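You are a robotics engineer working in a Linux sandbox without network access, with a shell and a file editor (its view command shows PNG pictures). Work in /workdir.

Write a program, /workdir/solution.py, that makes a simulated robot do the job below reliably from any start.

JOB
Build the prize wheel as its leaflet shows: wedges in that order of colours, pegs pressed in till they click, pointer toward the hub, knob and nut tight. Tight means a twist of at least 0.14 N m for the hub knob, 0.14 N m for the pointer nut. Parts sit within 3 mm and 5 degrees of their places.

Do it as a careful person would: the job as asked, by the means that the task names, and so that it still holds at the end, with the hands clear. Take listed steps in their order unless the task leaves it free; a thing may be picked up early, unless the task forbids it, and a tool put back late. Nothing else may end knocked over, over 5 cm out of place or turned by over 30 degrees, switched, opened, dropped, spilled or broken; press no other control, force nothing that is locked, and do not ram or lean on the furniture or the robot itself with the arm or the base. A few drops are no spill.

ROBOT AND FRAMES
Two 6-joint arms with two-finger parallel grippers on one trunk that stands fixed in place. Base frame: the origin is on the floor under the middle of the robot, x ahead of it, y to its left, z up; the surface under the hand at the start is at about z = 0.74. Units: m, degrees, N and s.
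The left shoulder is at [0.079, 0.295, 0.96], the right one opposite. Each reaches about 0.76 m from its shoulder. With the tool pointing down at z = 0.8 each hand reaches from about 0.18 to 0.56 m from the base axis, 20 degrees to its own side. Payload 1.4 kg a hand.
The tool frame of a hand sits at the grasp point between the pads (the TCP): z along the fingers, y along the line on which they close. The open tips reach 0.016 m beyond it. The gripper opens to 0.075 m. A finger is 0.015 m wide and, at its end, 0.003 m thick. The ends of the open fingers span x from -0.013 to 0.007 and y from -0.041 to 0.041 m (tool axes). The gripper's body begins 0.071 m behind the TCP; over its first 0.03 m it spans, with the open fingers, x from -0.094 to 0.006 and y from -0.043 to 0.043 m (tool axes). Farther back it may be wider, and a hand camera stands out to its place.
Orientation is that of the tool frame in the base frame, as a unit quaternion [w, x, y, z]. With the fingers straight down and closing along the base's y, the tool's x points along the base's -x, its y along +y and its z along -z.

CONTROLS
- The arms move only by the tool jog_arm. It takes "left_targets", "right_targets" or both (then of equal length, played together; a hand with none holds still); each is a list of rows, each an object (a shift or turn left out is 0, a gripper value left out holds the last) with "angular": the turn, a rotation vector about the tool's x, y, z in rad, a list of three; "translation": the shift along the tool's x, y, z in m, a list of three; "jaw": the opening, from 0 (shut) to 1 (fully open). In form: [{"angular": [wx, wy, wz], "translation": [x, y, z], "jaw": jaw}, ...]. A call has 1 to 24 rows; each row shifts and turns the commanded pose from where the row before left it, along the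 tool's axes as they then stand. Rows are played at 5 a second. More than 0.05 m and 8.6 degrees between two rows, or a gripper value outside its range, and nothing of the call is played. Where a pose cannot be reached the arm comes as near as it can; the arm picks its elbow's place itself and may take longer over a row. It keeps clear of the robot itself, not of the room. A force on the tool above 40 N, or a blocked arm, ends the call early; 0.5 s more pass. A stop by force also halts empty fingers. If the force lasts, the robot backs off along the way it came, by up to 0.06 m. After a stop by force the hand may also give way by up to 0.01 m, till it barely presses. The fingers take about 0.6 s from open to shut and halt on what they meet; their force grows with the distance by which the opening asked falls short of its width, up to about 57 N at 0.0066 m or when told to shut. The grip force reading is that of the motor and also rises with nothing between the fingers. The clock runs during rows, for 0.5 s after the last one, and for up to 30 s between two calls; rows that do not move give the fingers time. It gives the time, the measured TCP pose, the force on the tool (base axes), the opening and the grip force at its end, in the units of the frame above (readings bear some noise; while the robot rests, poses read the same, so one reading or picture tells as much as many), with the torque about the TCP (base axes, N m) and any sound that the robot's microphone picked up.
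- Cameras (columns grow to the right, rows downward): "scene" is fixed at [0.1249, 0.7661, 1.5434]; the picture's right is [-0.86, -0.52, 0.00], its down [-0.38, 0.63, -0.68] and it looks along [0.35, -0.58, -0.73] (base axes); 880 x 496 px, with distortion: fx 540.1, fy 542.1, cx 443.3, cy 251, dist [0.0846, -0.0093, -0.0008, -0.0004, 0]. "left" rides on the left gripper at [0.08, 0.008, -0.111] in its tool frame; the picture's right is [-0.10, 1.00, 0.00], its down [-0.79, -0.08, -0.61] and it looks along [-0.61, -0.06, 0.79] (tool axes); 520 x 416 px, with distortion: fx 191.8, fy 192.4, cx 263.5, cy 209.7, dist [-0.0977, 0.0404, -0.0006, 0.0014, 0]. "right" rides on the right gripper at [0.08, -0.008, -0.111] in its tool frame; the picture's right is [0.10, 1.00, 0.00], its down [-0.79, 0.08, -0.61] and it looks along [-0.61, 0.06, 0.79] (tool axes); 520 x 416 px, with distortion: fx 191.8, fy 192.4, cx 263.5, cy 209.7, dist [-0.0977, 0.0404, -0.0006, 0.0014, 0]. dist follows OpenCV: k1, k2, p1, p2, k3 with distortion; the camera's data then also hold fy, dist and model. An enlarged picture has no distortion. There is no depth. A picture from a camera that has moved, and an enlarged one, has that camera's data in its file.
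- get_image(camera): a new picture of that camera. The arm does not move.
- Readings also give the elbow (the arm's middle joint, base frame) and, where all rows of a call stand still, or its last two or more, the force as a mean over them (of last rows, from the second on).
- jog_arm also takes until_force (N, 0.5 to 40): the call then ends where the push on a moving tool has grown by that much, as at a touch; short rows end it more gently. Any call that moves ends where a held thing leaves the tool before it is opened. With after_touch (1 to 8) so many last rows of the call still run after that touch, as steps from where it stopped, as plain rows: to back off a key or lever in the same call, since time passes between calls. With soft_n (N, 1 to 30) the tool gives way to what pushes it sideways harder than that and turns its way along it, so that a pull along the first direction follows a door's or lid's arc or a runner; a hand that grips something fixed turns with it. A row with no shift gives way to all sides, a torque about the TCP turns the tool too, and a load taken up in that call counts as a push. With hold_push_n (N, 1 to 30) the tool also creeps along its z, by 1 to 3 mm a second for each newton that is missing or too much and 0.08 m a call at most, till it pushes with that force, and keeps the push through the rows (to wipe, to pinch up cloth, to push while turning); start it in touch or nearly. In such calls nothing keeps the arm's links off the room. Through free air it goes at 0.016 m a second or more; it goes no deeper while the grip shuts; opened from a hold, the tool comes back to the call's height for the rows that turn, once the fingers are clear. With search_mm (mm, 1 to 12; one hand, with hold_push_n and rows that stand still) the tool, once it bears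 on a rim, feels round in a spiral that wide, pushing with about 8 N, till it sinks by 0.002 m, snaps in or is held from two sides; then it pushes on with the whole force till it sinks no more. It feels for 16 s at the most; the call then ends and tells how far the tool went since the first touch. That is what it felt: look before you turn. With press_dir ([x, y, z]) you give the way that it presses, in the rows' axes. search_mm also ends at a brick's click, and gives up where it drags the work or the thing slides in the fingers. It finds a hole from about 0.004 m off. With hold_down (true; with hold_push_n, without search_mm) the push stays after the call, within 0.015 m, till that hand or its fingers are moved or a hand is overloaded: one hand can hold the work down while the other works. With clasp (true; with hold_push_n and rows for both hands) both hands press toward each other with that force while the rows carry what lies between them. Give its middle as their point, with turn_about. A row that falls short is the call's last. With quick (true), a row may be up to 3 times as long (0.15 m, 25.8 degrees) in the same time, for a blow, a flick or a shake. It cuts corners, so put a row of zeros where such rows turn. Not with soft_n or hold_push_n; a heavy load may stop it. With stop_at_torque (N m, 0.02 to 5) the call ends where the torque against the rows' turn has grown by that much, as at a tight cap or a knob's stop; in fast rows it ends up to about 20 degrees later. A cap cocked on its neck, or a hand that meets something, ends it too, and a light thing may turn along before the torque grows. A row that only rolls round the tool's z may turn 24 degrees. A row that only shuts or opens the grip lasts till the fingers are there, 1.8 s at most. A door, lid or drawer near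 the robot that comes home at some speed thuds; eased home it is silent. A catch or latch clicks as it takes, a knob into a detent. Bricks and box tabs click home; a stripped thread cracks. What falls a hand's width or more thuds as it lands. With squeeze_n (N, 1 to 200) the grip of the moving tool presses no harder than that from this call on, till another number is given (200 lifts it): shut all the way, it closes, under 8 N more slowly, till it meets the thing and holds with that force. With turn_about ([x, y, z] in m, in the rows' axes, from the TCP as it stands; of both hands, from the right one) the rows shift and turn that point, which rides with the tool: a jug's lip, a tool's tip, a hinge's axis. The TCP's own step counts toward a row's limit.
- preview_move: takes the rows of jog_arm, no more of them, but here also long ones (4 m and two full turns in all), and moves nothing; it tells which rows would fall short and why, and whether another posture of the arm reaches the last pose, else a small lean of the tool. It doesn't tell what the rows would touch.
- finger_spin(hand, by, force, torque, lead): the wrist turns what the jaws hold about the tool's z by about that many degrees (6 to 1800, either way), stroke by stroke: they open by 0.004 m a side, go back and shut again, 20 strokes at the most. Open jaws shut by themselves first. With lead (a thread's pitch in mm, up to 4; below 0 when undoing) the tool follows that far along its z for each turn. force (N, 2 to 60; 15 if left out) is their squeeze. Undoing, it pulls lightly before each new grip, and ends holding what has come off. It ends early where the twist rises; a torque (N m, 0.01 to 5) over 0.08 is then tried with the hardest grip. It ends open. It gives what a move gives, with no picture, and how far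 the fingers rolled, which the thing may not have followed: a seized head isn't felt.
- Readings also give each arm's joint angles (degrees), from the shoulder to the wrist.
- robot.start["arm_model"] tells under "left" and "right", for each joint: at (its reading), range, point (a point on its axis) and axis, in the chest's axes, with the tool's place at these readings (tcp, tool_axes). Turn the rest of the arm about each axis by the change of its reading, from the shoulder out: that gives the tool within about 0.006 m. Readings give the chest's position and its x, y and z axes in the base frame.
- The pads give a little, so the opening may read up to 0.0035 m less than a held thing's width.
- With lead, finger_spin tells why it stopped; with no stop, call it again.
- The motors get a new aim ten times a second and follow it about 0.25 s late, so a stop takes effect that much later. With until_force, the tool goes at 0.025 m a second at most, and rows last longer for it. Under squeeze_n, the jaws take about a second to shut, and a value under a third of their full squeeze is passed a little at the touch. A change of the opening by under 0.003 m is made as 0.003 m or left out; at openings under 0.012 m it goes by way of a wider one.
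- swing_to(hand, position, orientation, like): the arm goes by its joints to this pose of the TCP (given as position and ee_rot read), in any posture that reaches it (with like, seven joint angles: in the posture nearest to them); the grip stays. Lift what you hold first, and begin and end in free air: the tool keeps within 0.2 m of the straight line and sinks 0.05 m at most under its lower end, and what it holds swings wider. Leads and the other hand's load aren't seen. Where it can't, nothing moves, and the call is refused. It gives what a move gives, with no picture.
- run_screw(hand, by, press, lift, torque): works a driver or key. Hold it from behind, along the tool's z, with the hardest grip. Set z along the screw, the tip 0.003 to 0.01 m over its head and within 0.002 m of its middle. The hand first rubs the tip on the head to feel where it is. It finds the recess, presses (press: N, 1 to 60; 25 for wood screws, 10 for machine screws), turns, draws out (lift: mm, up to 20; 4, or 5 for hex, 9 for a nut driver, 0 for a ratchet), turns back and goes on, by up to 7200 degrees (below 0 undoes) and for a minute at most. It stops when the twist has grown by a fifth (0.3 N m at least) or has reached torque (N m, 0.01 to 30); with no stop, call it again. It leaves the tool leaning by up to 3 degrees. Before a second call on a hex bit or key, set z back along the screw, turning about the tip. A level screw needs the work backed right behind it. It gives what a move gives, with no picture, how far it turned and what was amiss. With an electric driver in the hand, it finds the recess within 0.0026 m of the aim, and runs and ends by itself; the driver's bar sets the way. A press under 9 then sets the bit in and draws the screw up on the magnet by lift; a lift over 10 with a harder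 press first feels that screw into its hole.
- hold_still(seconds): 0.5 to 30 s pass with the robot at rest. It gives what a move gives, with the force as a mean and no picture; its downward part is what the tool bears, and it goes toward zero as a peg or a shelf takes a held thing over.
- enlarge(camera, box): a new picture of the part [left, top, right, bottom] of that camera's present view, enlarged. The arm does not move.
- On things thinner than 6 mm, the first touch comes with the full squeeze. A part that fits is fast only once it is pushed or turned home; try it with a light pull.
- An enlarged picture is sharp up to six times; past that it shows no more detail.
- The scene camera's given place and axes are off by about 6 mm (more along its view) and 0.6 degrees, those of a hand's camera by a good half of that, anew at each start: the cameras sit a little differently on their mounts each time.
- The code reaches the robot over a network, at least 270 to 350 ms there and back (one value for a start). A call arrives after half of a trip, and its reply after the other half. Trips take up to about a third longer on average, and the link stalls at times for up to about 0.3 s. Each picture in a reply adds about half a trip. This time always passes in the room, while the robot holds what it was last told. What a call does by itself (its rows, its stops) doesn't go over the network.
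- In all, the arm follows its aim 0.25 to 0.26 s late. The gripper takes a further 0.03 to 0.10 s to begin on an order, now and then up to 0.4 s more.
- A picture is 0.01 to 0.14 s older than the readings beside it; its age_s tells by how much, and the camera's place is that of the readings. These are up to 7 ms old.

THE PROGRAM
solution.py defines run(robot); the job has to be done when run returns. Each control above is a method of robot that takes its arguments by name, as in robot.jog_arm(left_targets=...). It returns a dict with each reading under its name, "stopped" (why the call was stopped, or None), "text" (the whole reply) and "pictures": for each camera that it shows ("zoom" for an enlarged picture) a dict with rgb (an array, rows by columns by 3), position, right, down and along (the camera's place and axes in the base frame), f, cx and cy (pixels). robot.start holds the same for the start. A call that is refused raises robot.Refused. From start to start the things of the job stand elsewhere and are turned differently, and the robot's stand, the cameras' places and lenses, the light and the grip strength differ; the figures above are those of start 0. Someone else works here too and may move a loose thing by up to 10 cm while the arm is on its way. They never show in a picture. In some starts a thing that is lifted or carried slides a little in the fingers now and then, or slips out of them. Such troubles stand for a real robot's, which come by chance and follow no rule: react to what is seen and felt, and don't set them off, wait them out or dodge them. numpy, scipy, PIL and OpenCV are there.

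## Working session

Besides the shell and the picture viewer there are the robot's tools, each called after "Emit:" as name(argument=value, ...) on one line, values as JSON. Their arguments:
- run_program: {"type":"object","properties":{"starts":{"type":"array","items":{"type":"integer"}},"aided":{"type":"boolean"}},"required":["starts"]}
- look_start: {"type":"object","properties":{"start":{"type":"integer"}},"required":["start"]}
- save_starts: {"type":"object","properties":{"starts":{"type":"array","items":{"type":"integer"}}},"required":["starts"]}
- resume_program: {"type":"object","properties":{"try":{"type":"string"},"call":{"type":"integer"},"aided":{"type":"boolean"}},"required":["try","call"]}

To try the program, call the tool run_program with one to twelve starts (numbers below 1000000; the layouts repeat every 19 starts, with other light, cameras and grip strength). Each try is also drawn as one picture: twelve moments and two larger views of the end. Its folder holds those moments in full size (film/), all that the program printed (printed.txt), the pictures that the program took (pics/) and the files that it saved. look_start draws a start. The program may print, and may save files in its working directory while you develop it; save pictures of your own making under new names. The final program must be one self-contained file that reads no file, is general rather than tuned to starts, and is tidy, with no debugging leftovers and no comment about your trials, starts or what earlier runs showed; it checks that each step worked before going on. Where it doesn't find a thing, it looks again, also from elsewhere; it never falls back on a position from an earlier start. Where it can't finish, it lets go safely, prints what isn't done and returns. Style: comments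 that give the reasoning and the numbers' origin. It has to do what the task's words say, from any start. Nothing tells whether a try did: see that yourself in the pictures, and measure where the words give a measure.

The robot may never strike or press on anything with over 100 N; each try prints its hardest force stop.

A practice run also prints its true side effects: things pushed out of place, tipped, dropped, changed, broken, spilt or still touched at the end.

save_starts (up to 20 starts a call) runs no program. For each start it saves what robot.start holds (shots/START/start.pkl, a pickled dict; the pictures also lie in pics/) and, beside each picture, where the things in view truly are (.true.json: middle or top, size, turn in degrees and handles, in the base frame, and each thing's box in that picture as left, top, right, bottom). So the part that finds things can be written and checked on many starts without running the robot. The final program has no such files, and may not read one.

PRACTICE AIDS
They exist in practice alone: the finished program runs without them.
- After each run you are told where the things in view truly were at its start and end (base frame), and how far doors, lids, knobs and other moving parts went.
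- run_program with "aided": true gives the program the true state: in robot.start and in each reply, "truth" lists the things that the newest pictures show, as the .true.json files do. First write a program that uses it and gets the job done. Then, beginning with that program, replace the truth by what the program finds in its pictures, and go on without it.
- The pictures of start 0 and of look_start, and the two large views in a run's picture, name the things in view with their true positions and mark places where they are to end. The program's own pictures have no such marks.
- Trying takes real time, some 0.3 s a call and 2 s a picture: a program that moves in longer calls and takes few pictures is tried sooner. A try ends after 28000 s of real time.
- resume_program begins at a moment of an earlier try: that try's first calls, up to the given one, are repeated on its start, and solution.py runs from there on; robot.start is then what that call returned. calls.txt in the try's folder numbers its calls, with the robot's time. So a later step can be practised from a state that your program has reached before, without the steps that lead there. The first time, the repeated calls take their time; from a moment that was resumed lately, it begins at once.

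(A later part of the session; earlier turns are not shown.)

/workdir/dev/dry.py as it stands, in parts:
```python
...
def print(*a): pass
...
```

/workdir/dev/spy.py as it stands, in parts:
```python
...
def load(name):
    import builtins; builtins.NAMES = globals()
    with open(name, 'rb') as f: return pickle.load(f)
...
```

View /workdir/runs/045_start29/film.png

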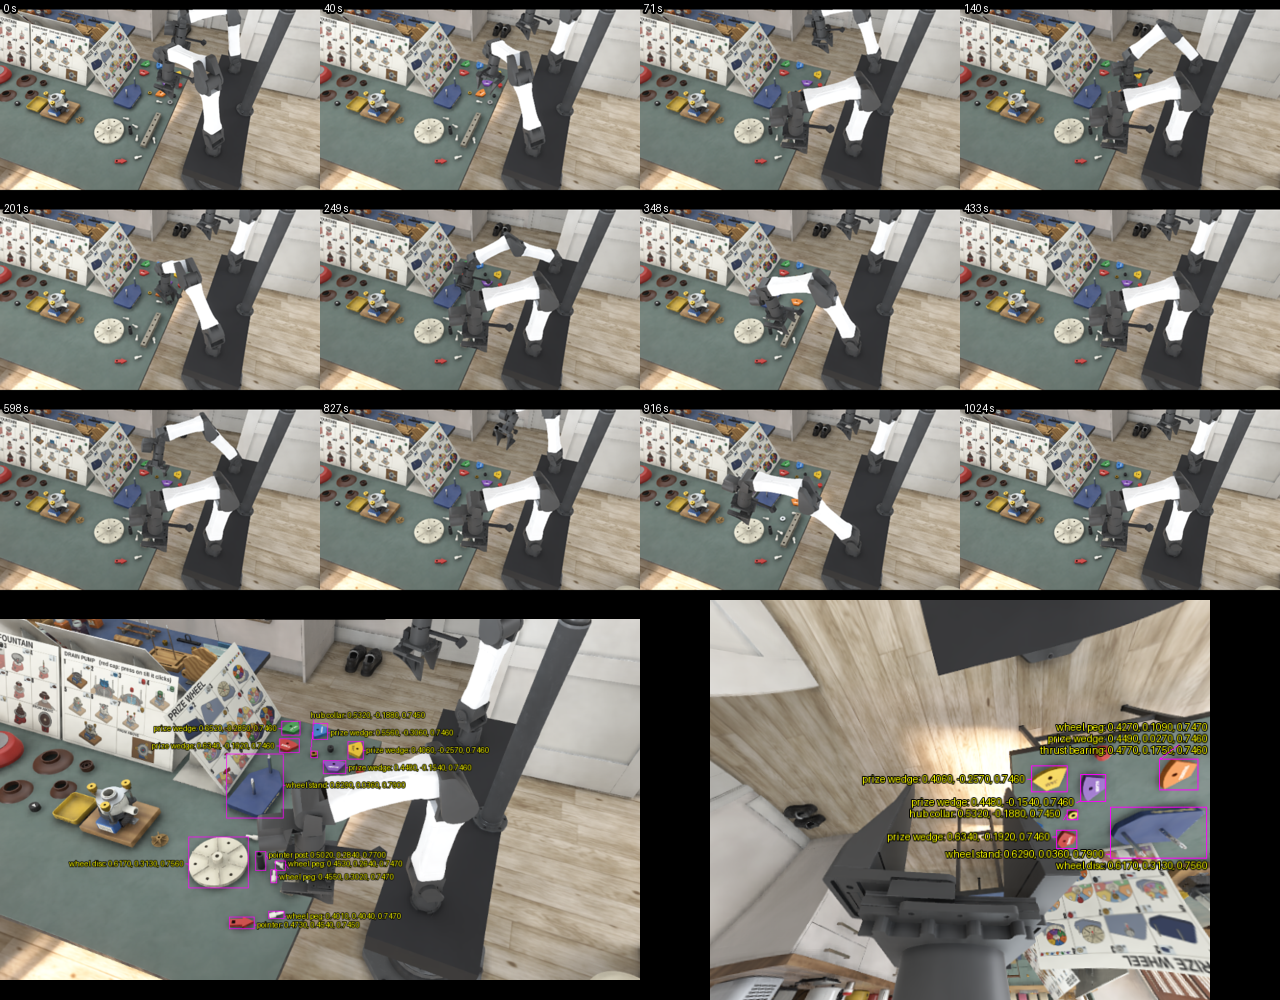

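```bash
cd /workdir && cat dev/src/50_find.py
```

```text
# ---------------------------------------------------------------------------------------------
# Finding the parts: colours voted into a map of the table, then shapes fitted to the best views
# ---------------------------------------------------------------------------------------------

CELL = 2 * MM
MAP_CORNER, MAP_SIZE = np.array([0.16, -0.6]), (372, 652)    # all that either arm can reach
CELLS = MAP_CORNER + (np.moveaxis(np.indices(MAP_SIZE), 0, -1) + 0.5) * CELL

# Shades as logarithms of ratios to the table's own colour, which takes out exposure and colour
# cast: brightness, red over green, blue over green.
SHADES = {"table": [(0.1, 0, 0), (-0.1, 0, 0), (-0.38, -0.01, 0)],
          "other": [(0.12, 0.14, -0.08), (-0.3, 0.14, -0.08), (0.3, 0.25, -0.18)],
          "white": [(0.6, 0.11, -0.02), (0.35, 0.1, 0.02), (0.1, 0.1, 0.05)],
          "black": [(-1.05, 0.06, 0.05), (-0.55, 0.09, 0.05)],
          "navy": [(-0.1, -0.02, 0.3), (-0.75, -0.11, 0.4)],
          "red": [(0, 0.6, 0), (-0.5, 0.8, 0)],
          "orange": [(0.2, 0.42, -0.42), (-0.1, 0.55, -0.65)],
          "yellow": [(0.25, 0.15, -0.5), (0, 0.24, -0.85), (-0.3, 0.25, -0.55)],
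          "green": [(0.1, -0.32, -0.3), (-0.4, -0.5, -0.45)],
          "blue": [(0.22, -0.26, 0.32), (-0.3, -0.4, 0.42)],
          "purple": [(0.2, 0.28, 0.42), (-0.3, 0.42, 0.62)]}
COLOURS = list(SHADES)
UNSEEN = len(COLOURS)


def at_height(places, height):
    return np.concatenate([places[..., :2], np.broadcast_to(height, places.shape[:-1])[..., None]], -1)


def cell_of(points):
    index = np.floor((points[..., :2] - MAP_CORNER) / CELL).astype(int)
    return np.clip(index[..., 0], 0, MAP_SIZE[0] - 1), np.clip(index[..., 1], 0, MAP_SIZE[1] - 1)


def grown(image, margin):
    """Each cell takes the largest value within margin of it."""
    width = 2 * int(round(margin / CELL)) + 1
    disc = length(np.moveaxis(np.indices((width, width)) - width // 2, 0, -1)) <= width / 2 - 0.2
    return cv2.dilate(image.astype(np.float32), disc.astype(np.uint8)).astype(image.dtype)


def silhouette(picture, solids, pose):
    mask = np.zeros(picture.rgb.shape[:2], np.uint8)
    for solid in solids:
        pixels = np.clip(picture.project(carry(pose, solid.corners)), -5000, 5000)
        cv2.fillConvexPoly(mask, cv2.convexHull(np.rint(pixels).astype(np.int32)), 1)
    return mask


def shades_of(picture):
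    tone = np.log(cv2.GaussianBlur(picture.rgb.astype(np.float32), (0, 0), 0.6) + 12)
    return np.dstack([tone.mean(2), tone[..., 0] - tone[..., 1], tone[..., 2] - tone[..., 1]])


def table_shade(pictures):
    """The table's colour in one camera: most of the middle of the work area is bare table."""
    middle, seen = at_height(np.mgrid[0.4:0.65:0.01, -0.25:0.5:0.01].reshape(2, -1).T, 0.0), []
    for picture in pictures:
        pixels = picture.project(middle)
        columns, rows = pixels[picture.shows(pixels)].astype(int).T
        seen.append(shades_of(picture)[rows, columns])
    return np.median(np.vstack(seen), axis=0)


def colour_labels(picture):
    """The number of each pixel's colour; UNSEEN where the hand is in the way."""
    shade = shades_of(picture) - picture.arm.table_shade
    hand = cv2.dilate(silhouette(picture, picture.hand.solids, picture.tool), np.ones((7, 7))) > 0
    bare = (length(shade[..., 1:]) < 0.04) & ~hand
    if bare.mean() > 0.03:    # the exposure changes from picture to picture
        shade[..., 0] -= np.median(shade[bare, 0])
    weight = np.float32([0.3, 1, 1])    # light and shadow change the brightness most
    shades = np.float32([s for colour in COLOURS for s in SHADES[colour]]) * weight
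    number = np.repeat(np.arange(UNSEEN, dtype=np.uint8), [len(SHADES[colour]) for colour in COLOURS])
    return np.where(hand, UNSEEN, number[(2 * (shade * weight) @ shades.T - (shades ** 2).sum(1)).argmax(2)])


def colour_shares(pictures, height, blanked=()):
    """For each colour and cell, the share of the views that show that colour at this height.

    The blanked parts are left out of the pictures, with what they hide.
    """
    coarse = at_height(cv2.resize(CELLS, None, fx=0.25, fy=0.25, interpolation=cv2.INTER_AREA), height)
    votes, cells = np.zeros((UNSEEN + 1, *MAP_SIZE), np.float32), np.indices(MAP_SIZE)
    for picture in pictures:
        sight = coarse - place_of(picture.pose)
        ahead = unit(sight) @ picture.pose[:3, 2] > 0.3
        # Near and steep views count most: they are sharp, and little hides in them.
        weight = ahead * np.maximum(-unit(sight)[..., 2], 0) ** 2 / length(sight)
        fine = cv2.resize(np.dstack([picture.project(coarse), weight]).astype(np.float32), MAP_SIZE[::-1])
        blank = np.zeros(picture.labels.shape, np.uint8)
        for part in blanked:
            blank |= silhouette(picture, part.shape.solids, part.pose)
        labels = np.where(cv2.dilate(blank, np.ones((5, 5))), UNSEEN, picture.labels)
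        label = cv2.remap(labels, fine[..., 0], fine[..., 1], cv2.INTER_NEAREST, borderValue=UNSEEN)
        votes[label, cells[0], cells[1]] += fine[..., 2]
    return votes[:UNSEEN] / np.maximum(votes[:UNSEEN].sum(0), 1e-6)


def plan_of(shape, pose, corner=MAP_CORNER, size=MAP_SIZE):
    """Height of a shape over each cell, 0 beside it."""
    plan = np.zeros(size, np.float32)
    for corners in sorted((carry(pose, solid.corners) for solid in shape.solids), key=lambda c: c[:, 2].max()):
        outline = np.rint(((corners[:, 1::-1] - corner[::-1]) / CELL - 0.5) * 16).astype(np.int32)
        cv2.fillConvexPoly(plan, cv2.convexHull(outline), float(corners[:, 2].max()), shift=4)
    return plan


def likely_poses(share, inland, part, rest, floor, count):
    """The best matches of the part's plan in a map of its colour. inland: distance to bare table."""
    period = part.period if rest.upright else 360 * DEG
    yaws = np.arange(0, period, 10 * DEG) if period else [0.0]
    half = int(length(carry(rest.pose, part.shape.corners)[:, :2]).max() / CELL) + 5
    stencils = []
    for yaw in yaws:
        plan = plan_of(part.shape, turn(2, yaw) @ rest.pose, np.full(2, -(half + 0.5) * CELL), (2 * half + 1,) * 2) > 0
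        border = grown(plan, 7 * MM) & ~grown(plan, 2 * MM)
        stencils.append(np.float32(plan / plan.sum() - 1.2 * border / border.sum()))
    # What is printed on the leaflet has no bare table near it.
    allowed = inland < scipy.ndimage.distance_transform_edt(plan).max() * CELL + 12 * MM
    blobs, found = scipy.ndimage.label((share > 0.25) & allowed)[0], []
    padded = np.pad(share, 2 * half)
    for rows, columns in scipy.ndimage.find_objects(blobs):
        if share[rows, columns].sum() > 0.25 * plan.sum():
            window = padded[rows.start + half:rows.stop + 3 * half, columns.start + half:columns.stop + 3 * half]
            scores = np.array([cv2.matchTemplate(window, s, cv2.TM_CCORR) for s in stencils]) * allowed[rows, columns]
            for _ in range(count):
                k, *cell = np.unravel_index(scores.argmax(), scores.shape)
                place = CELLS[rows, columns][tuple(cell)]
                found.append((scores.max(), upright(np.r_[place, floor], yaws[k]) @ rest.pose))
                scores[:, apart(CELLS[rows, columns], place) < max(0.3 * part.shape.size, 12 * MM)] = 0
    return [pose for score, pose in sorted(found, key=lambda find: -find[0])[:count] if score > 0.18]


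def spread_of(lean, yaw, level, height):
    """Covariance of a pose from its uncertainties in degrees and millimetres."""
    return np.diag(np.r_[lean * DEG, lean * DEG, yaw * DEG, level * MM, level * MM, height * MM] ** 2)


def best_views(pictures, shape, pose, count):
    """The pictures that show most of the shape, from different sides."""
    points = carry(pose, shape.corners[::len(shape.corners) // 30 + 1])
    worth = []
    for picture in pictures:
        pixels = picture.project(points)
        columns, rows = pixels[picture.shows(pixels, 6)].astype(int).T
        share = (picture.labels[rows, columns] != UNSEEN).sum() / len(points)
        worth.append(share ** 3 * cv2.contourArea(cv2.convexHull(np.float32(np.clip(pixels, -999, 999)))) ** 0.25)
    sights, worth, chosen = unit(np.array([place_of(p.pose) for p in pictures]) - points.mean(0)), np.array(worth), []
    worth *= np.sqrt(np.maximum(sights[:, 2], 0))
    while len(chosen) < count and worth.max() > 0:
        chosen.append(worth.argmax())
        worth *= np.minimum(length(sights - sights[chosen[-1]]) / 0.5, 1) ** 0.5
    return [pictures[k] for k in chosen]


def fit_to_views(pictures, shape, pose, spread, screens=()):
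    """Pose and its covariance after a Kalman update by each picture, and their mean quality."""
    wobble, qualities = spread_of(0.1, 0.1, 0.6, 0.6), []    # of a calibrated camera
    for picture in pictures:
        seen = observe(picture, shape, pose, spread + wobble, [(picture.hand, picture.tool), *screens])
        qualities.append(seen.quality)
        if seen.quality > 0.3:
            gain = spread @ inverse(spread + wobble)
            left = inverse(seen.information + inverse(spread + wobble))
            pose = nudged(pose, gain @ difference(seen.pose, pose))
            spread = spread - gain @ (spread + wobble - left) @ gain.T
    return pose, spread, np.mean(qualities) if qualities else 0.0


def colour_fit(pictures, shape, pose, colour):
    """From 0 to 1: how far this colour fills the shape in the pictures, and ends at its outline."""
    counts = np.zeros((2, 2))
    for picture in pictures:
        mask = silhouette(picture, shape.coloured, pose)
        reach = int(2 * MM * picture.focal[0] / length(place_of(pose) - place_of(picture.pose))) + 1
        near, far = (cv2.dilate(mask, np.ones((3, 3)), iterations=k * reach) for k in (1, 2))
        for count, zone in zip(counts, (mask > 0, far > near)):
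            labels = picture.labels[zone]
            count += (labels == COLOURS.index(colour)).sum(), (labels != UNSEEN).sum()
    inside, outside = counts[:, 0] / np.maximum(counts[:, 1], 1)
    return np.sqrt(inside) * (1 - outside)


def is_taken(part, pose, others):
    """Whether the part would lie in another one, or so near one of its colour that it may be the same."""
    core = carry(pose, part.shape.corners.mean(0)[None])
    return any(other.shape.distance(carry(inverse(other.pose), core))[0] < (6 if other.colour == part.colour else 4) * MM
               for other in others)


class Plan:
    """The colours of what lies on a floor at this height, give or take doubt millimetres."""

    def __init__(self, pictures, floor=0.0, doubt=2.0, shelves=()):
        self.pictures, self.floor, self.doubt = pictures, floor, doubt
        self.low, self.high = (colour_shares(pictures, floor + height) for height in (3 * MM, 10 * MM))
        self.inland = scipy.ndimage.distance_transform_edt(self.low[0] < 0.4) * CELL
        for part in shelves:    # on these a part may lie far from any bare table
            self.inland[plan_of(part.shape, part.pose) > 0] = 0

    def candidates(self, part, count, known):
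        """Where such a part may be, as (merit, pose, rest), best first."""
        shape, finds, colour = part.shape, [], COLOURS.index(part.colour)
        # In slanting views a part hides the table behind it; only its plan has its colour at both heights.
        share = self.high[colour] if shape is BEARING else np.minimum(self.low[colour], self.high[colour])
        for other in known:
            share = share * (plan_of(other.shape, other.pose) < self.floor + 3 * MM)
        spread = spread_of(5 if self.floor else 0.7, 20 if shape is DISC else 0.4 / max(shape.size, 0.05), 2.5, self.doubt)
        for rest in part.rests:
            if rest.hanging and self.floor != RACK_TOP:
                continue
            for pose in likely_poses(share, self.inland, part, rest, self.floor, count + 4):
                views = [] if is_taken(part, pose, known) else best_views(self.pictures, shape, pose, 3)
                if colour_fit(views, shape, pose, part.colour) > 0.35:
                    pose, _, quality = fit_to_views(views, shape, pose, spread, [(FLOOR, pose @ inverse(rest.pose))])
                    finds.append((quality * colour_fit(views, shape, pose, part.colour), pose, rest))
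        return sorted(finds, key=lambda find: -find[0])


def level(arms, pictures, parts):
    """Moves the frame so that the table is at z = 0, going by the parts that lie on it."""
    feet = np.array([place_of(part.footing) for part in parts if part.pose is not None])
    rows, weight = np.c_[np.ones(len(feet)), feet[:, :2] - [0.5, 0]], np.ones(len(feet))
    for _ in range(5):    # the last term: the robot's stand leans by a degree at most
        plane = np.linalg.solve(rows.T @ (rows * weight[:, None]) + np.diag([0, 1, 1]) * (MM / DEG) ** 2,
                                rows.T @ (weight * feet[:, 2]))
        weight = 1 / (1 + ((feet[:, 2] - rows @ plane) / (1.5 * MM)) ** 2)
    correction = shift(0.5) @ rigid([-plane[2], plane[1], 0], [0, 0, -plane[0]]) @ shift(-0.5)
    for arm in arms:
        arm.reseat(correction)
    for thing in pictures + [part for part in parts if part.pose is not None]:
        thing.pose = correction @ thing.pose
    for picture in pictures:
        picture.tool = correction @ picture.tool
```

```bash
cd /workdir && cat dev/src/45_fit.py; awk -F'[# ]' '($2>=104 && $2<=126)' runs/045_start29/log.txt | grep -v "change in\|glide\|travel\|settle" | cut -c1-200
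```

```text
# ---------------------------------------------------------------------------------------------
# Fitting a shape to the edges in a picture
# ---------------------------------------------------------------------------------------------

EDGE_DIRECTIONS = 8
Sighting = collections.namedtuple("Sighting", "pose information quality")


def edge_strength(across, along):
    """From 0 to 1; slopes count only as far as they run across the line."""
    slope = np.maximum(length(across) - length(along), 0)
    return slope ** 2 / (slope ** 2 + 0.12 ** 2)


def sample(image, pixels):
    pixels = pixels.astype(np.float32)
    return cv2.remap(image, pixels[..., 0], pixels[..., 1], cv2.INTER_LINEAR)


def drawn_lines(picture, shape, pose, screens):
    """Where the shape's lines fall in the picture, their normals there, and how they move with it.

    screens are the (shape, pose) pairs that may stand in the way.
    """
    eye = place_of(picture.pose)
    points, directions = shape.visible_outline(carry(inverse(pose), eye[None])[0])
    points, directions = carry(pose, points), directions @ pose[:3, :3].T
    keep = picture.shows(picture.project(points), 4)
    for other, other_pose in screens:
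        back = inverse(other_pose)
        keep[keep] = ~other.hides(carry(back, points[keep]), carry(back, eye[None])[0], 0.3 * MM)
    points, directions = points[keep], directions[keep]
    pixels = picture.project(points)
    slope = np.stack([picture.project(points + 1e-5 * axis) - pixels for axis in np.eye(3)], -1) / 1e-5
    normals = unit(np.einsum("nij,nj->ni", slope, directions))[:, ::-1] * [1, -1]
    motion = np.concatenate([-slope @ cross_matrix(points - place_of(pose)), slope], -1)
    return pixels, normals, motion


def rough_matches(slopes, pixels, normals, motion, root, scale):
    """The few best of many poses drawn from the prior, as steps from its middle."""
    draws = np.random.default_rng(0).uniform(-2.5, 2.5, (3000, 6)) * np.linspace(0.3, 1, 3000)[:, None] ** 0.3
    steps = draws @ root.T
    some = slice(None, None, len(pixels) // 200 + 1)
    moves = (np.float32(steps) @ np.float32(motion[some]).reshape(-1, 6).T).reshape(len(steps), -1, 2)
    blur = np.clip(0.12 * moves[::10].std(), 0.15 * MM * scale, 6)
    reach = np.abs(moves[::10]).max() + 2 * blur
    low, high = np.maximum(pixels.min(0) - reach, 0).astype(int), (pixels.max(0) + reach).astype(int) + 1
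    gx, gy = (slope[low[1]:high[1], low[0]:high[0]] for slope in slopes)
    moved = moves + np.float32(pixels[some] - low)
    direction = np.rint(np.arctan2(normals[some, 1], normals[some, 0]) / np.pi * EDGE_DIRECTIONS)
    score = np.zeros(len(steps))
    for k in range(EDGE_DIRECTIONS):
        lines = direction % EDGE_DIRECTIONS == k
        if lines.any():
            c, s = np.float32([np.cos(k * np.pi / EDGE_DIRECTIONS), np.sin(k * np.pi / EDGE_DIRECTIONS)])
            strength = edge_strength(c * gx + s * gy, c * gy - s * gx)
            score += sample(cv2.GaussianBlur(strength, (0, 0), blur), moved[:, lines]).sum(1)
    best = []
    for _ in range(3):
        best.append(score.argmax())
        score[length(moves[:, ::7] - moves[best[-1], ::7]).mean(1) < 3 * blur] = -1
    return steps[best], blur


def edges_near(slopes, pixels, normals, reach):
    """Offsets and strengths of the edges along each normal; the strength is 0 but at a peak."""
    offsets = np.arange(-reach, reach + 1.0)
    gx, gy = (sample(slope, pixels[:, None] + offsets[:, None] * normals[:, None]) for slope in slopes)
    c, s = normals.T[:, :, None, None]
    across = c * gx + s * gy
    size, strength = length(across), edge_strength(across, c * gy - s * gx)[:, 1:-1]
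    before, here, after = size[:, :-2], size[:, 1:-1], size[:, 2:]
    peak = (here > before) & (here >= after)
    fine = 0.5 * (after - before) / np.maximum(2 * here - before - after, 1e-9)
    # Beside a strong edge, a faint one is mostly its shadow.
    share = here / np.maximum(cv2.dilate(here, np.ones((1, 9))), 1e-9)
    return offsets[1:-1] + fine * peak, strength * peak * share


def observe(picture, shape, pose, spread, screens=()):
    """Fits the shape near pose, which is uncertain by the covariance spread (turn, then shift).

    Returns the best pose, what the picture tells about it (an inverse covariance), and the share
    of the shape's visible lines that found an edge.
    """
    slopes = picture.slopes
    scale = picture.focal[0] / length(place_of(pose) - place_of(picture.pose))    # pixels per metre
    sharpness = max(0.2 * MM * scale, 0.7)
    pixels, normals, motion = drawn_lines(picture, shape, pose, screens)
    best = Sighting(pose, np.zeros((6, 6)), 0.0)
    if len(pixels) < 20:
        return best
    starts, blur = rough_matches(slopes, pixels, normals, motion, np.linalg.cholesky(spread), scale)
    for step in starts:
        for width in np.geomspace(sharpness + 1.5 * blur, sharpness, 3):
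            pixels, normals, motion = drawn_lines(picture, shape, nudged(pose, step), screens)
            if len(pixels) < 20:
                break
            offsets, strength = edges_near(slopes, pixels, normals, int(4 * width) + 2)
            rows, change = np.einsum("ni,nij->nj", normals, motion), np.zeros(6)
            for _ in range(5):
                pull = strength * np.exp(-0.5 * ((offsets - (rows @ change)[:, None]) / width) ** 2)
                found = pull.sum(1)
                # The errors of neighbouring points go together: all count as some thirty.
                weight = found / (found + 0.2) * min(30 / len(found), 1) / sharpness ** 2
                information = rows.T @ (rows * weight[:, None])
                target = rows.T @ (weight * (pull * offsets).sum(1) / np.maximum(found, 1e-9))
                change = np.linalg.solve(information + inverse(spread), target - np.linalg.solve(spread, step))
            step = step + change
        else:
            quality = np.minimum(found, 1).mean()
            if quality > best.quality:
                best = Sighting(nudged(pose, step), information, quality)
    return best
#104 CHECKPOINT
#104 SITE [416.1 20.7 -0.2] ['orange wedge', 'peg 6']
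#104 PLAN orange wedge left cost 3.65 final False tilt 16.00 width 66.60 span 66.60
#109 spot orange wedge q 0.80 merit 0.47 [-0.5 -0.2 -0.3] [0.4 -1.0 -0.4]
#112 reach orange wedge [0.3 0.1 0.5]
#113 gap 65.50 of 66.60
#114 T wedge(449,27,6 y-82 t0) peg(427,103,7 y-99 t90)
#114 HEARD/STOP None stopped in row 5 (left hand): the held thing left the tool; the commanded pose is now the measured one
#114 TEXT ['t: 294.2', "left joints allow a turn about the tool's z of: [110.0, -130.0]", 'stopped in row 5 (left hand): the held thing left the tool; the commanded pose is now the measured one']
#114 TROUBLE the left arm was stopped at 294 s: stopped in row 5 (left hand): the held thing left the tool; the commanded pose is now the measured one
#115 T peg(427,109,7 y-69 t91)
#117 CHECKPOINT
```

```bash
cd /workdir && cat > dev/f.sh <<'E'
awk -F'[# ]' -v a=$2 -v b=$3 '!/^#/ || ($2>=a && $2<=b)' /workdir/runs/$1*/log.txt | grep -v "change in\|glide\|travel\|~ settle\|TEXT\|HEARD/STOP None\|turn costs${4:+\|$4}" | sed 's/ merit 0.00//; s/ trim.*//; s/; the commanded.*//' | cut -c1-${W:-150}
E
bash dev/f.sh 045_start27 484 512 "inspect [a-z]* wedge\|settle"; echo; bash dev/f.sh 045_start49 1146 1170 "inspect\|~ str"; echo ...;  bash dev/f.sh 045_start49 1245 1280 "inspect [^n]\|~ str"
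```

```text
#485 spot peg 1 q 0.91 merit 0.61 [-3.8 6.1 -0.5] [-0.5 -0.1 3.2]
#485 CHECKPOINT
#485 HOVER peg 1 right 0.03
#488 sight disc q 0.69 [-0.1 -0.1 0.6] [0.9 1.3 1.4]
#489 spot peg 1 q 0.88 merit 0.74 [-0.3 1.3 -0.0] [-0.6 -0.8 1.2]
#492 reach peg 1 [-0.4 0.1 1.1]
#493 gap 12.30 of 14.00
#493 lean [-4.3 7.5 0.0] [-3.5 7.8 -0.0] foot [-1.1 -0.9 11.7]
#494 T disc(456,-118,49 y102 t2) wedge(416,-153,51 y-138 t2) wedge(467,-171,50 y-78 t2) wedge(508,-135,52 y-18 t2) wedge(497,-81,53 y42 t2) wedge(445,
#494 push 6 [2.5 -0.5 6.6] 11.70
#495 T wedge(417,-153,55 y-137 t11) peg(413,-157,60 y0 t14)
#495 push 14 [3.7 -0.1 3.4] 22.20
#496 push 20 [2.2 -0.8 1.8] 21.80
#497 push 25 [-0.8 -2.0 -2.8] 25.10
#498 T wedge(416,-153,51 y-138 t1) peg(412,-158,61 y0 t9)
#499 T disc(457,-117,49 y102 t0) wedge(469,-171,51 y-78 t0) wedge(509,-134,51 y-18 t0) wedge(498,-81,51 y42 t0) wedge(446,-64,51 y101 t0) wedge(405,-1
#500 TROUBLE the peg 1 did not click
#503 CHECKPOINT
#512 relocate disc 0.56 [-0.0 0.1 2.2] [0.2 -0.9 -0.1]
#512 relocate stand 0.62 [-0.0 -0.1 -0.0] [-0.2 0.2 -0.2]
#512 inspect peg 1 0.83 0.63 [0.0 2.9 0.6] [-0.7 0.6 -2.7]
#512 inspect peg 4 0.90 0.78 [0.6 0.1 2.3] [-0.2 0.3 0.7]
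#512 CHECKPOINT
#512 HOVER peg 1 right 0.17

#1148 ~ gap 21.30 of 21.00
#1152 ~ gap 20.90 of 21.00
#1156 ~ gap 20.50 of 21.00
#1160 ~ gap 21.30 of 21.00
#1164 ~ gap 21.30 of 21.00
#1168 ~ gap 20.90 of 21.00
...
#1245 stroke 42 [6.8 -2.6 -0.2] gap 19.80 Mz 140
#1248 ~ gap 20.90 of 21.00
#1252 T wedge(415,-94,51 y-29 t0) wedge(319,-42,51 y151 t0)
#1252 ~ gap 21.30 of 21.00
#1253 T stand(366,-93,50 y-90 t0) bearing(366,-67,27 y0 t0) wedge(413,-40,51 y31 t0) wedge(319,-95,51 y-149 t0) post(367,-170,51 y0 t0) pointer(366,-1
#1253 TROUBLE the right arm was stopped at 2952 s: stopped in row 9 (right hand): the held thing left the tool
#1256 T collar(365,-67,70 y0 t0)
#1256 CHECKPOINT
#1265 relocate disc 0.63 [0.0 0.3 -0.5] [-2.7 -1.6 0.5]
#1265 relocate stand 0.58 [0.4 0.0 -1.6] [-0.2 -0.1 -0.2]
#1265 inspect nut 0.57 0.46 [-0.8 0.5 -3.7] [-0.3 0.6 -2.2]
#1265 CHECKPOINT
#1265 HOVER nut right 0.17
#1268 sight stand q 0.52 [0.5 -0.1 0.3] [-0.4 0.3 -0.7]
#1270 settle [-0.5 -0.8 -0.9]
#1271 reach nut [0.0 -0.5 0.9]
#1272 ~ gap 20.90 of 21.00
#1273 stroke 1 [-0.3 -0.3 0.8] gap 21.30 Mz 140
#1276 ~ gap 20.90 of 21.00
#1280 ~ gap 20.90 of 21.00
```

```bash
cd /workdir && grep -E "stroke|tighten|TROUB" runs/045_start49/log.txt | awk -F'[# ]' '$2>1060' | sed 's/~ //; s/stroke //; s/gap //' | awk '{printf "%s | ", $0} /tighten|TROUB/{print ""}' | sed 's/#[0-9]* //g' | cut -c1-2400; for r in 044_start21 044_start23 045_start25 045_start26 045_start27 045_start47; do echo $r; grep -E "tighten" runs/$r/log.txt | cut -c1-200; done
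```

```text
first [0.5 -0.6 5.8] 90.00 | 1 [1.4 -1.5 1.0] 21.30 Mz 50 | 2 [0.7 -1.2 -0.4] 21.30 Mz 60 | 3 [0.2 -1.7 -0.6] 20.90 Mz 60 | 4 [0.1 -1.4 -0.4] 21.30 Mz 50 | 5 [2.0 -2.0 -0.1] 21.30 Mz 70 | 6 [0.2 -1.4 -0.4] 20.90 Mz 50 | 7 [1.3 -1.9 -1.2] 20.90 Mz 80 | 8 [1.0 -1.3 -0.6] 21.30 Mz 90 | 9 [1.8 -1.9 -0.3] 20.90 Mz 110 | 10 [2.2 -1.6 -0.5] 20.90 Mz 90 | 11 [0.5 -1.7 0.1] 21.30 Mz 30 | 12 [0.4 -1.7 -0.2] 21.30 Mz 70 | 13 [2.3 -1.9 -0.7] 20.90 Mz 80 | 14 [0.9 -2.0 -0.3] 21.30 Mz 90 | 15 [0.3 -2.2 -0.5] 21.30 Mz 90 | 16 [1.1 -2.0 -0.1] 20.90 Mz 100 | 17 [1.3 -2.0 -0.3] 20.90 Mz -30 | 18 [0.8 -2.2 -0.7] 21.30 Mz 100 | 19 [1.4 -1.8 -0.6] 20.90 Mz 120 | 20 [1.8 -2.0 -0.1] 20.50 Mz 70 | 21 [0.7 -1.9 -0.4] 21.30 Mz 80 | 22 [1.4 -2.3 -0.8] 21.30 Mz 100 | 23 [0.8 -2.2 -0.9] 20.90 Mz 90 | 24 [0.8 -2.0 0.1] 20.90 Mz 60 | 25 [1.3 -2.2 -0.8] 21.30 Mz 50 | 26 [1.8 -2.6 -0.3] 20.90 Mz 60 | 27 [0.8 -2.5 -0.6] 20.90 Mz 110 | 28 [1.8 -2.6 -0.6] 21.30 Mz 70 | 29 [1.0 -2.6 -0.8] 21.30 Mz 70 | 30 [1.8 -2.9 -0.6] 20.90 Mz 20 | 31 [1.1 -2.6 -0.5] 21.30 Mz 80 | 32 [1.4 -2.6 -0.1] 21.30 Mz 80 | 33 [2.9 -2.6 -0.3] 20.90 Mz 90 | 34 [2.0 -2.7 -0.6] 20.90 Mz 80 | 35 [1.6 -2.7 -0.6] 21.30 Mz 140 | 36 [1.3 -2.6 -0.4] 20.90 Mz 100 | 37 [1.8 -2.8 -0.3] 20.90 Mz 80 | 38 [1.2 -2.9 -0.5] 21.30 Mz 70 | 39 [2.6 -3.0 -0.6] 21.30 Mz 120 | 40 [1.9 -2.6 -0.6] 20.90 Mz 60 | 41 [2.3 -2.8 -0.1] 20.90 Mz 130 | 42 [6.8 -2.6 -0.2] 19.80 Mz 140 | 43 [4.0 -3.0 -0.6] 21.30 Mz 120 | TROUBLE the right arm was stopped at 2952 s: stopped in row 9 (right hand): the held thing left the tool; the commanded pose is now the measured one | 
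1 [-0.3 -0.3 0.8] 21.30 Mz 140 | 2 [-0.5 0.0 -0.6] 21.30 Mz 100 | 3 [1.0 0.5 0.1] 21.30 Mz 80 | 4 [0.4 -0.1 0.3] 21.30 Mz 100 | 5 [0.7 0.0 -0.4] 21.30 Mz 110 | 6 [0.8 0.3 0.2] 21.30 Mz 100 | 7 [-0.6 -0.7 0.0] 21.30 Mz 120 | 8 [0.6 -0.3 0.1] 21.30 Mz 80 | 9 [0.8 -0.2 0.4] 21.30 Mz 110 | 10 [1.6 0.6 0.1] 21.30 Mz 160 | 11 [1.1 0.0 0.1] 21.30 Mz 140 | 12 [1.5 0.3 0.3] 21.30 Mz 120 | 13 [0.7 -0.4 0.1] 21.30 Mz 140 | 14 [1.8 0.3 -0.3] 21.30 Mz 140 | 15 [1.0 0.1 0.6] 21.30 Mz 160 | 16 [1.5 0.2 0.0] 21.30 Mz 130 | 17 [1.5 0.4 0.3] 21.30 Mz 110 | 18 [1.4 0.2 0.2] 21.30 Mz 170 | 19 [1.0 0.2 -0.1] 21.30 Mz 130 | 20 [1.4 0.1 -0.3] 21.30 Mz 70 | 21 [1.1 0.4 0.1] 21.30 Mz 160 | 22 [4.4 2.7 0.2] 20.90 Mz 100 | 23 [4.3 2.5 -0.1] 20.90 Mz 80 | 24 [1.8 0.2 -0.1] 21.30 Mz 70 | 25 [1.4 0.1 0.5] 21.30 Mz 130 | 26 [2.2 0.5 -0.1] 21.30 Mz 190 | tighten [3.0 10.0 12.0 17.0 19.0 21.0 27.0 40.0] | 
044_start21
#1036 tighten [5.0 17.0 33.0 23.0 27.0 25.0 32.0 29.0 24.0 36.0 51.0]
#1396 tighten [8.0 16.0 22.0 26.0 26.0 20.0 31.0 32.0 33.0 27.0 28.0 38.0]
044_start23
#1147 tighten [9.0 11.0 17.0 26.0 22.0 25.0 26.0 26.0 24.0 29.0 29.0 27.0 27.0 26.0 28.0 43.0]
#1474 tighten [7.0 18.0 18.0 22.0 28.0 29.0 30.0 34.0 37.0]
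045_start25
#946 tighten [4.0 18.0 27.0 27.0 24.0 27.0 30.0 41.0]
#1307 tighten [5.0 11.0 14.0 20.0 26.0 26.0 26.0 28.0 29.0 28.0 29.0 32.0 33.0 33.0 34.0 36.0 37.0]
045_start26
#908 tighten [11.0 15.0 17.0 19.0 17.0 23.0 19.0 24.0 26.0 20.0 25.0 27.0 25.0 23.0 28.0 23.0 22.0 25.0 36.0 39.0]
#1236 tighten [-1.0 7.0 12.0 23.0 21.0 26.0 25.0 25.0 28.0 20.0 28.0 22.0 26.0 22.0 30.0 33.0 28.0 27.0 24.0 38.0]
045_start27
#1016 tighten [-1.0 17.0 31.0 29.0 31.0 30.0 23.0 32.0 30.0 36.0 43.0]
#1347 tighten [2.0 13.0 23.0 22.0 24.0 35.0 20.0 35.0 29.0 26.0 34.0 28.0 34.0 32.0 36.0 32.0 34.0 37.0]
045_start47
#1071 tighten [7.0 19.0 20.0 19.0 16.0 20.0 21.0 27.0 26.0 18.0 28.0 28.0 34.0 28.0 33.0 33.0 31.0 33.0 32.0 52.0]
#1397 tighten [9.0 14.0 27.0 23.0 28.0 33.0 23.0 36.0 27.0 29.0 32.0 30.0 31.0 31.0 39.0]
```

```bash
cd /workdir; grep -h -E "tighten" runs/03*/log.txt runs/04[0-3]*/log.txt 2>/dev/null | cut -c1-220 | head -12; grep -l -i crack runs/*/log.txt runs/*/printed.txt | head
```

```text
#908 tighten [10.0 15.0 22.0 21.0 24.0 33.0 22.0 27.0 24.0 26.0 34.0 28.0 29.0 24.0 36.0 28.0 30.0 35.0 35.0 35.0 35.0 38.0]
#1024 tighten [0.0 16.0 24.0 23.0 21.0 28.0 28.0 30.0 27.0 29.0 26.0 27.0 33.0 31.0 29.0 43.0]
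#1364 tighten [1.0 14.0 22.0 25.0 32.0 39.0]
```

```bash
cd /workdir && grep -h -o -E " [a-z]+\(" runs/04[45]*/log.txt | sort | uniq -c; grep -h -E "knob\(|nut\(" runs/0*/log.txt | head -3 | cut -c1-200; python - <<'E'
import json,glob,collections
c=collections.Counter()
for f in glob.glob('/workdir/shots/*/pics/*.true.json'):
    d=json.load(open(f)); c.update(o['name'] for o in d['things']); k=d.keys()
print(c,k)
E
```

```text
    120  bearing(
     89  collar(
    313  disc(
   1018  peg(
    135  pointer(
    129  post(
     32  stand(
   1816  wedge(
Counter({'prize wedge': 342, 'wheel peg': 228, 'wheel stand': 57, 'thrust bearing': 57, 'wheel disc': 57, 'hub collar': 57, 'pointer post': 57, 'pointer': 57}) dict_keys(['time_s', 'things'])
```

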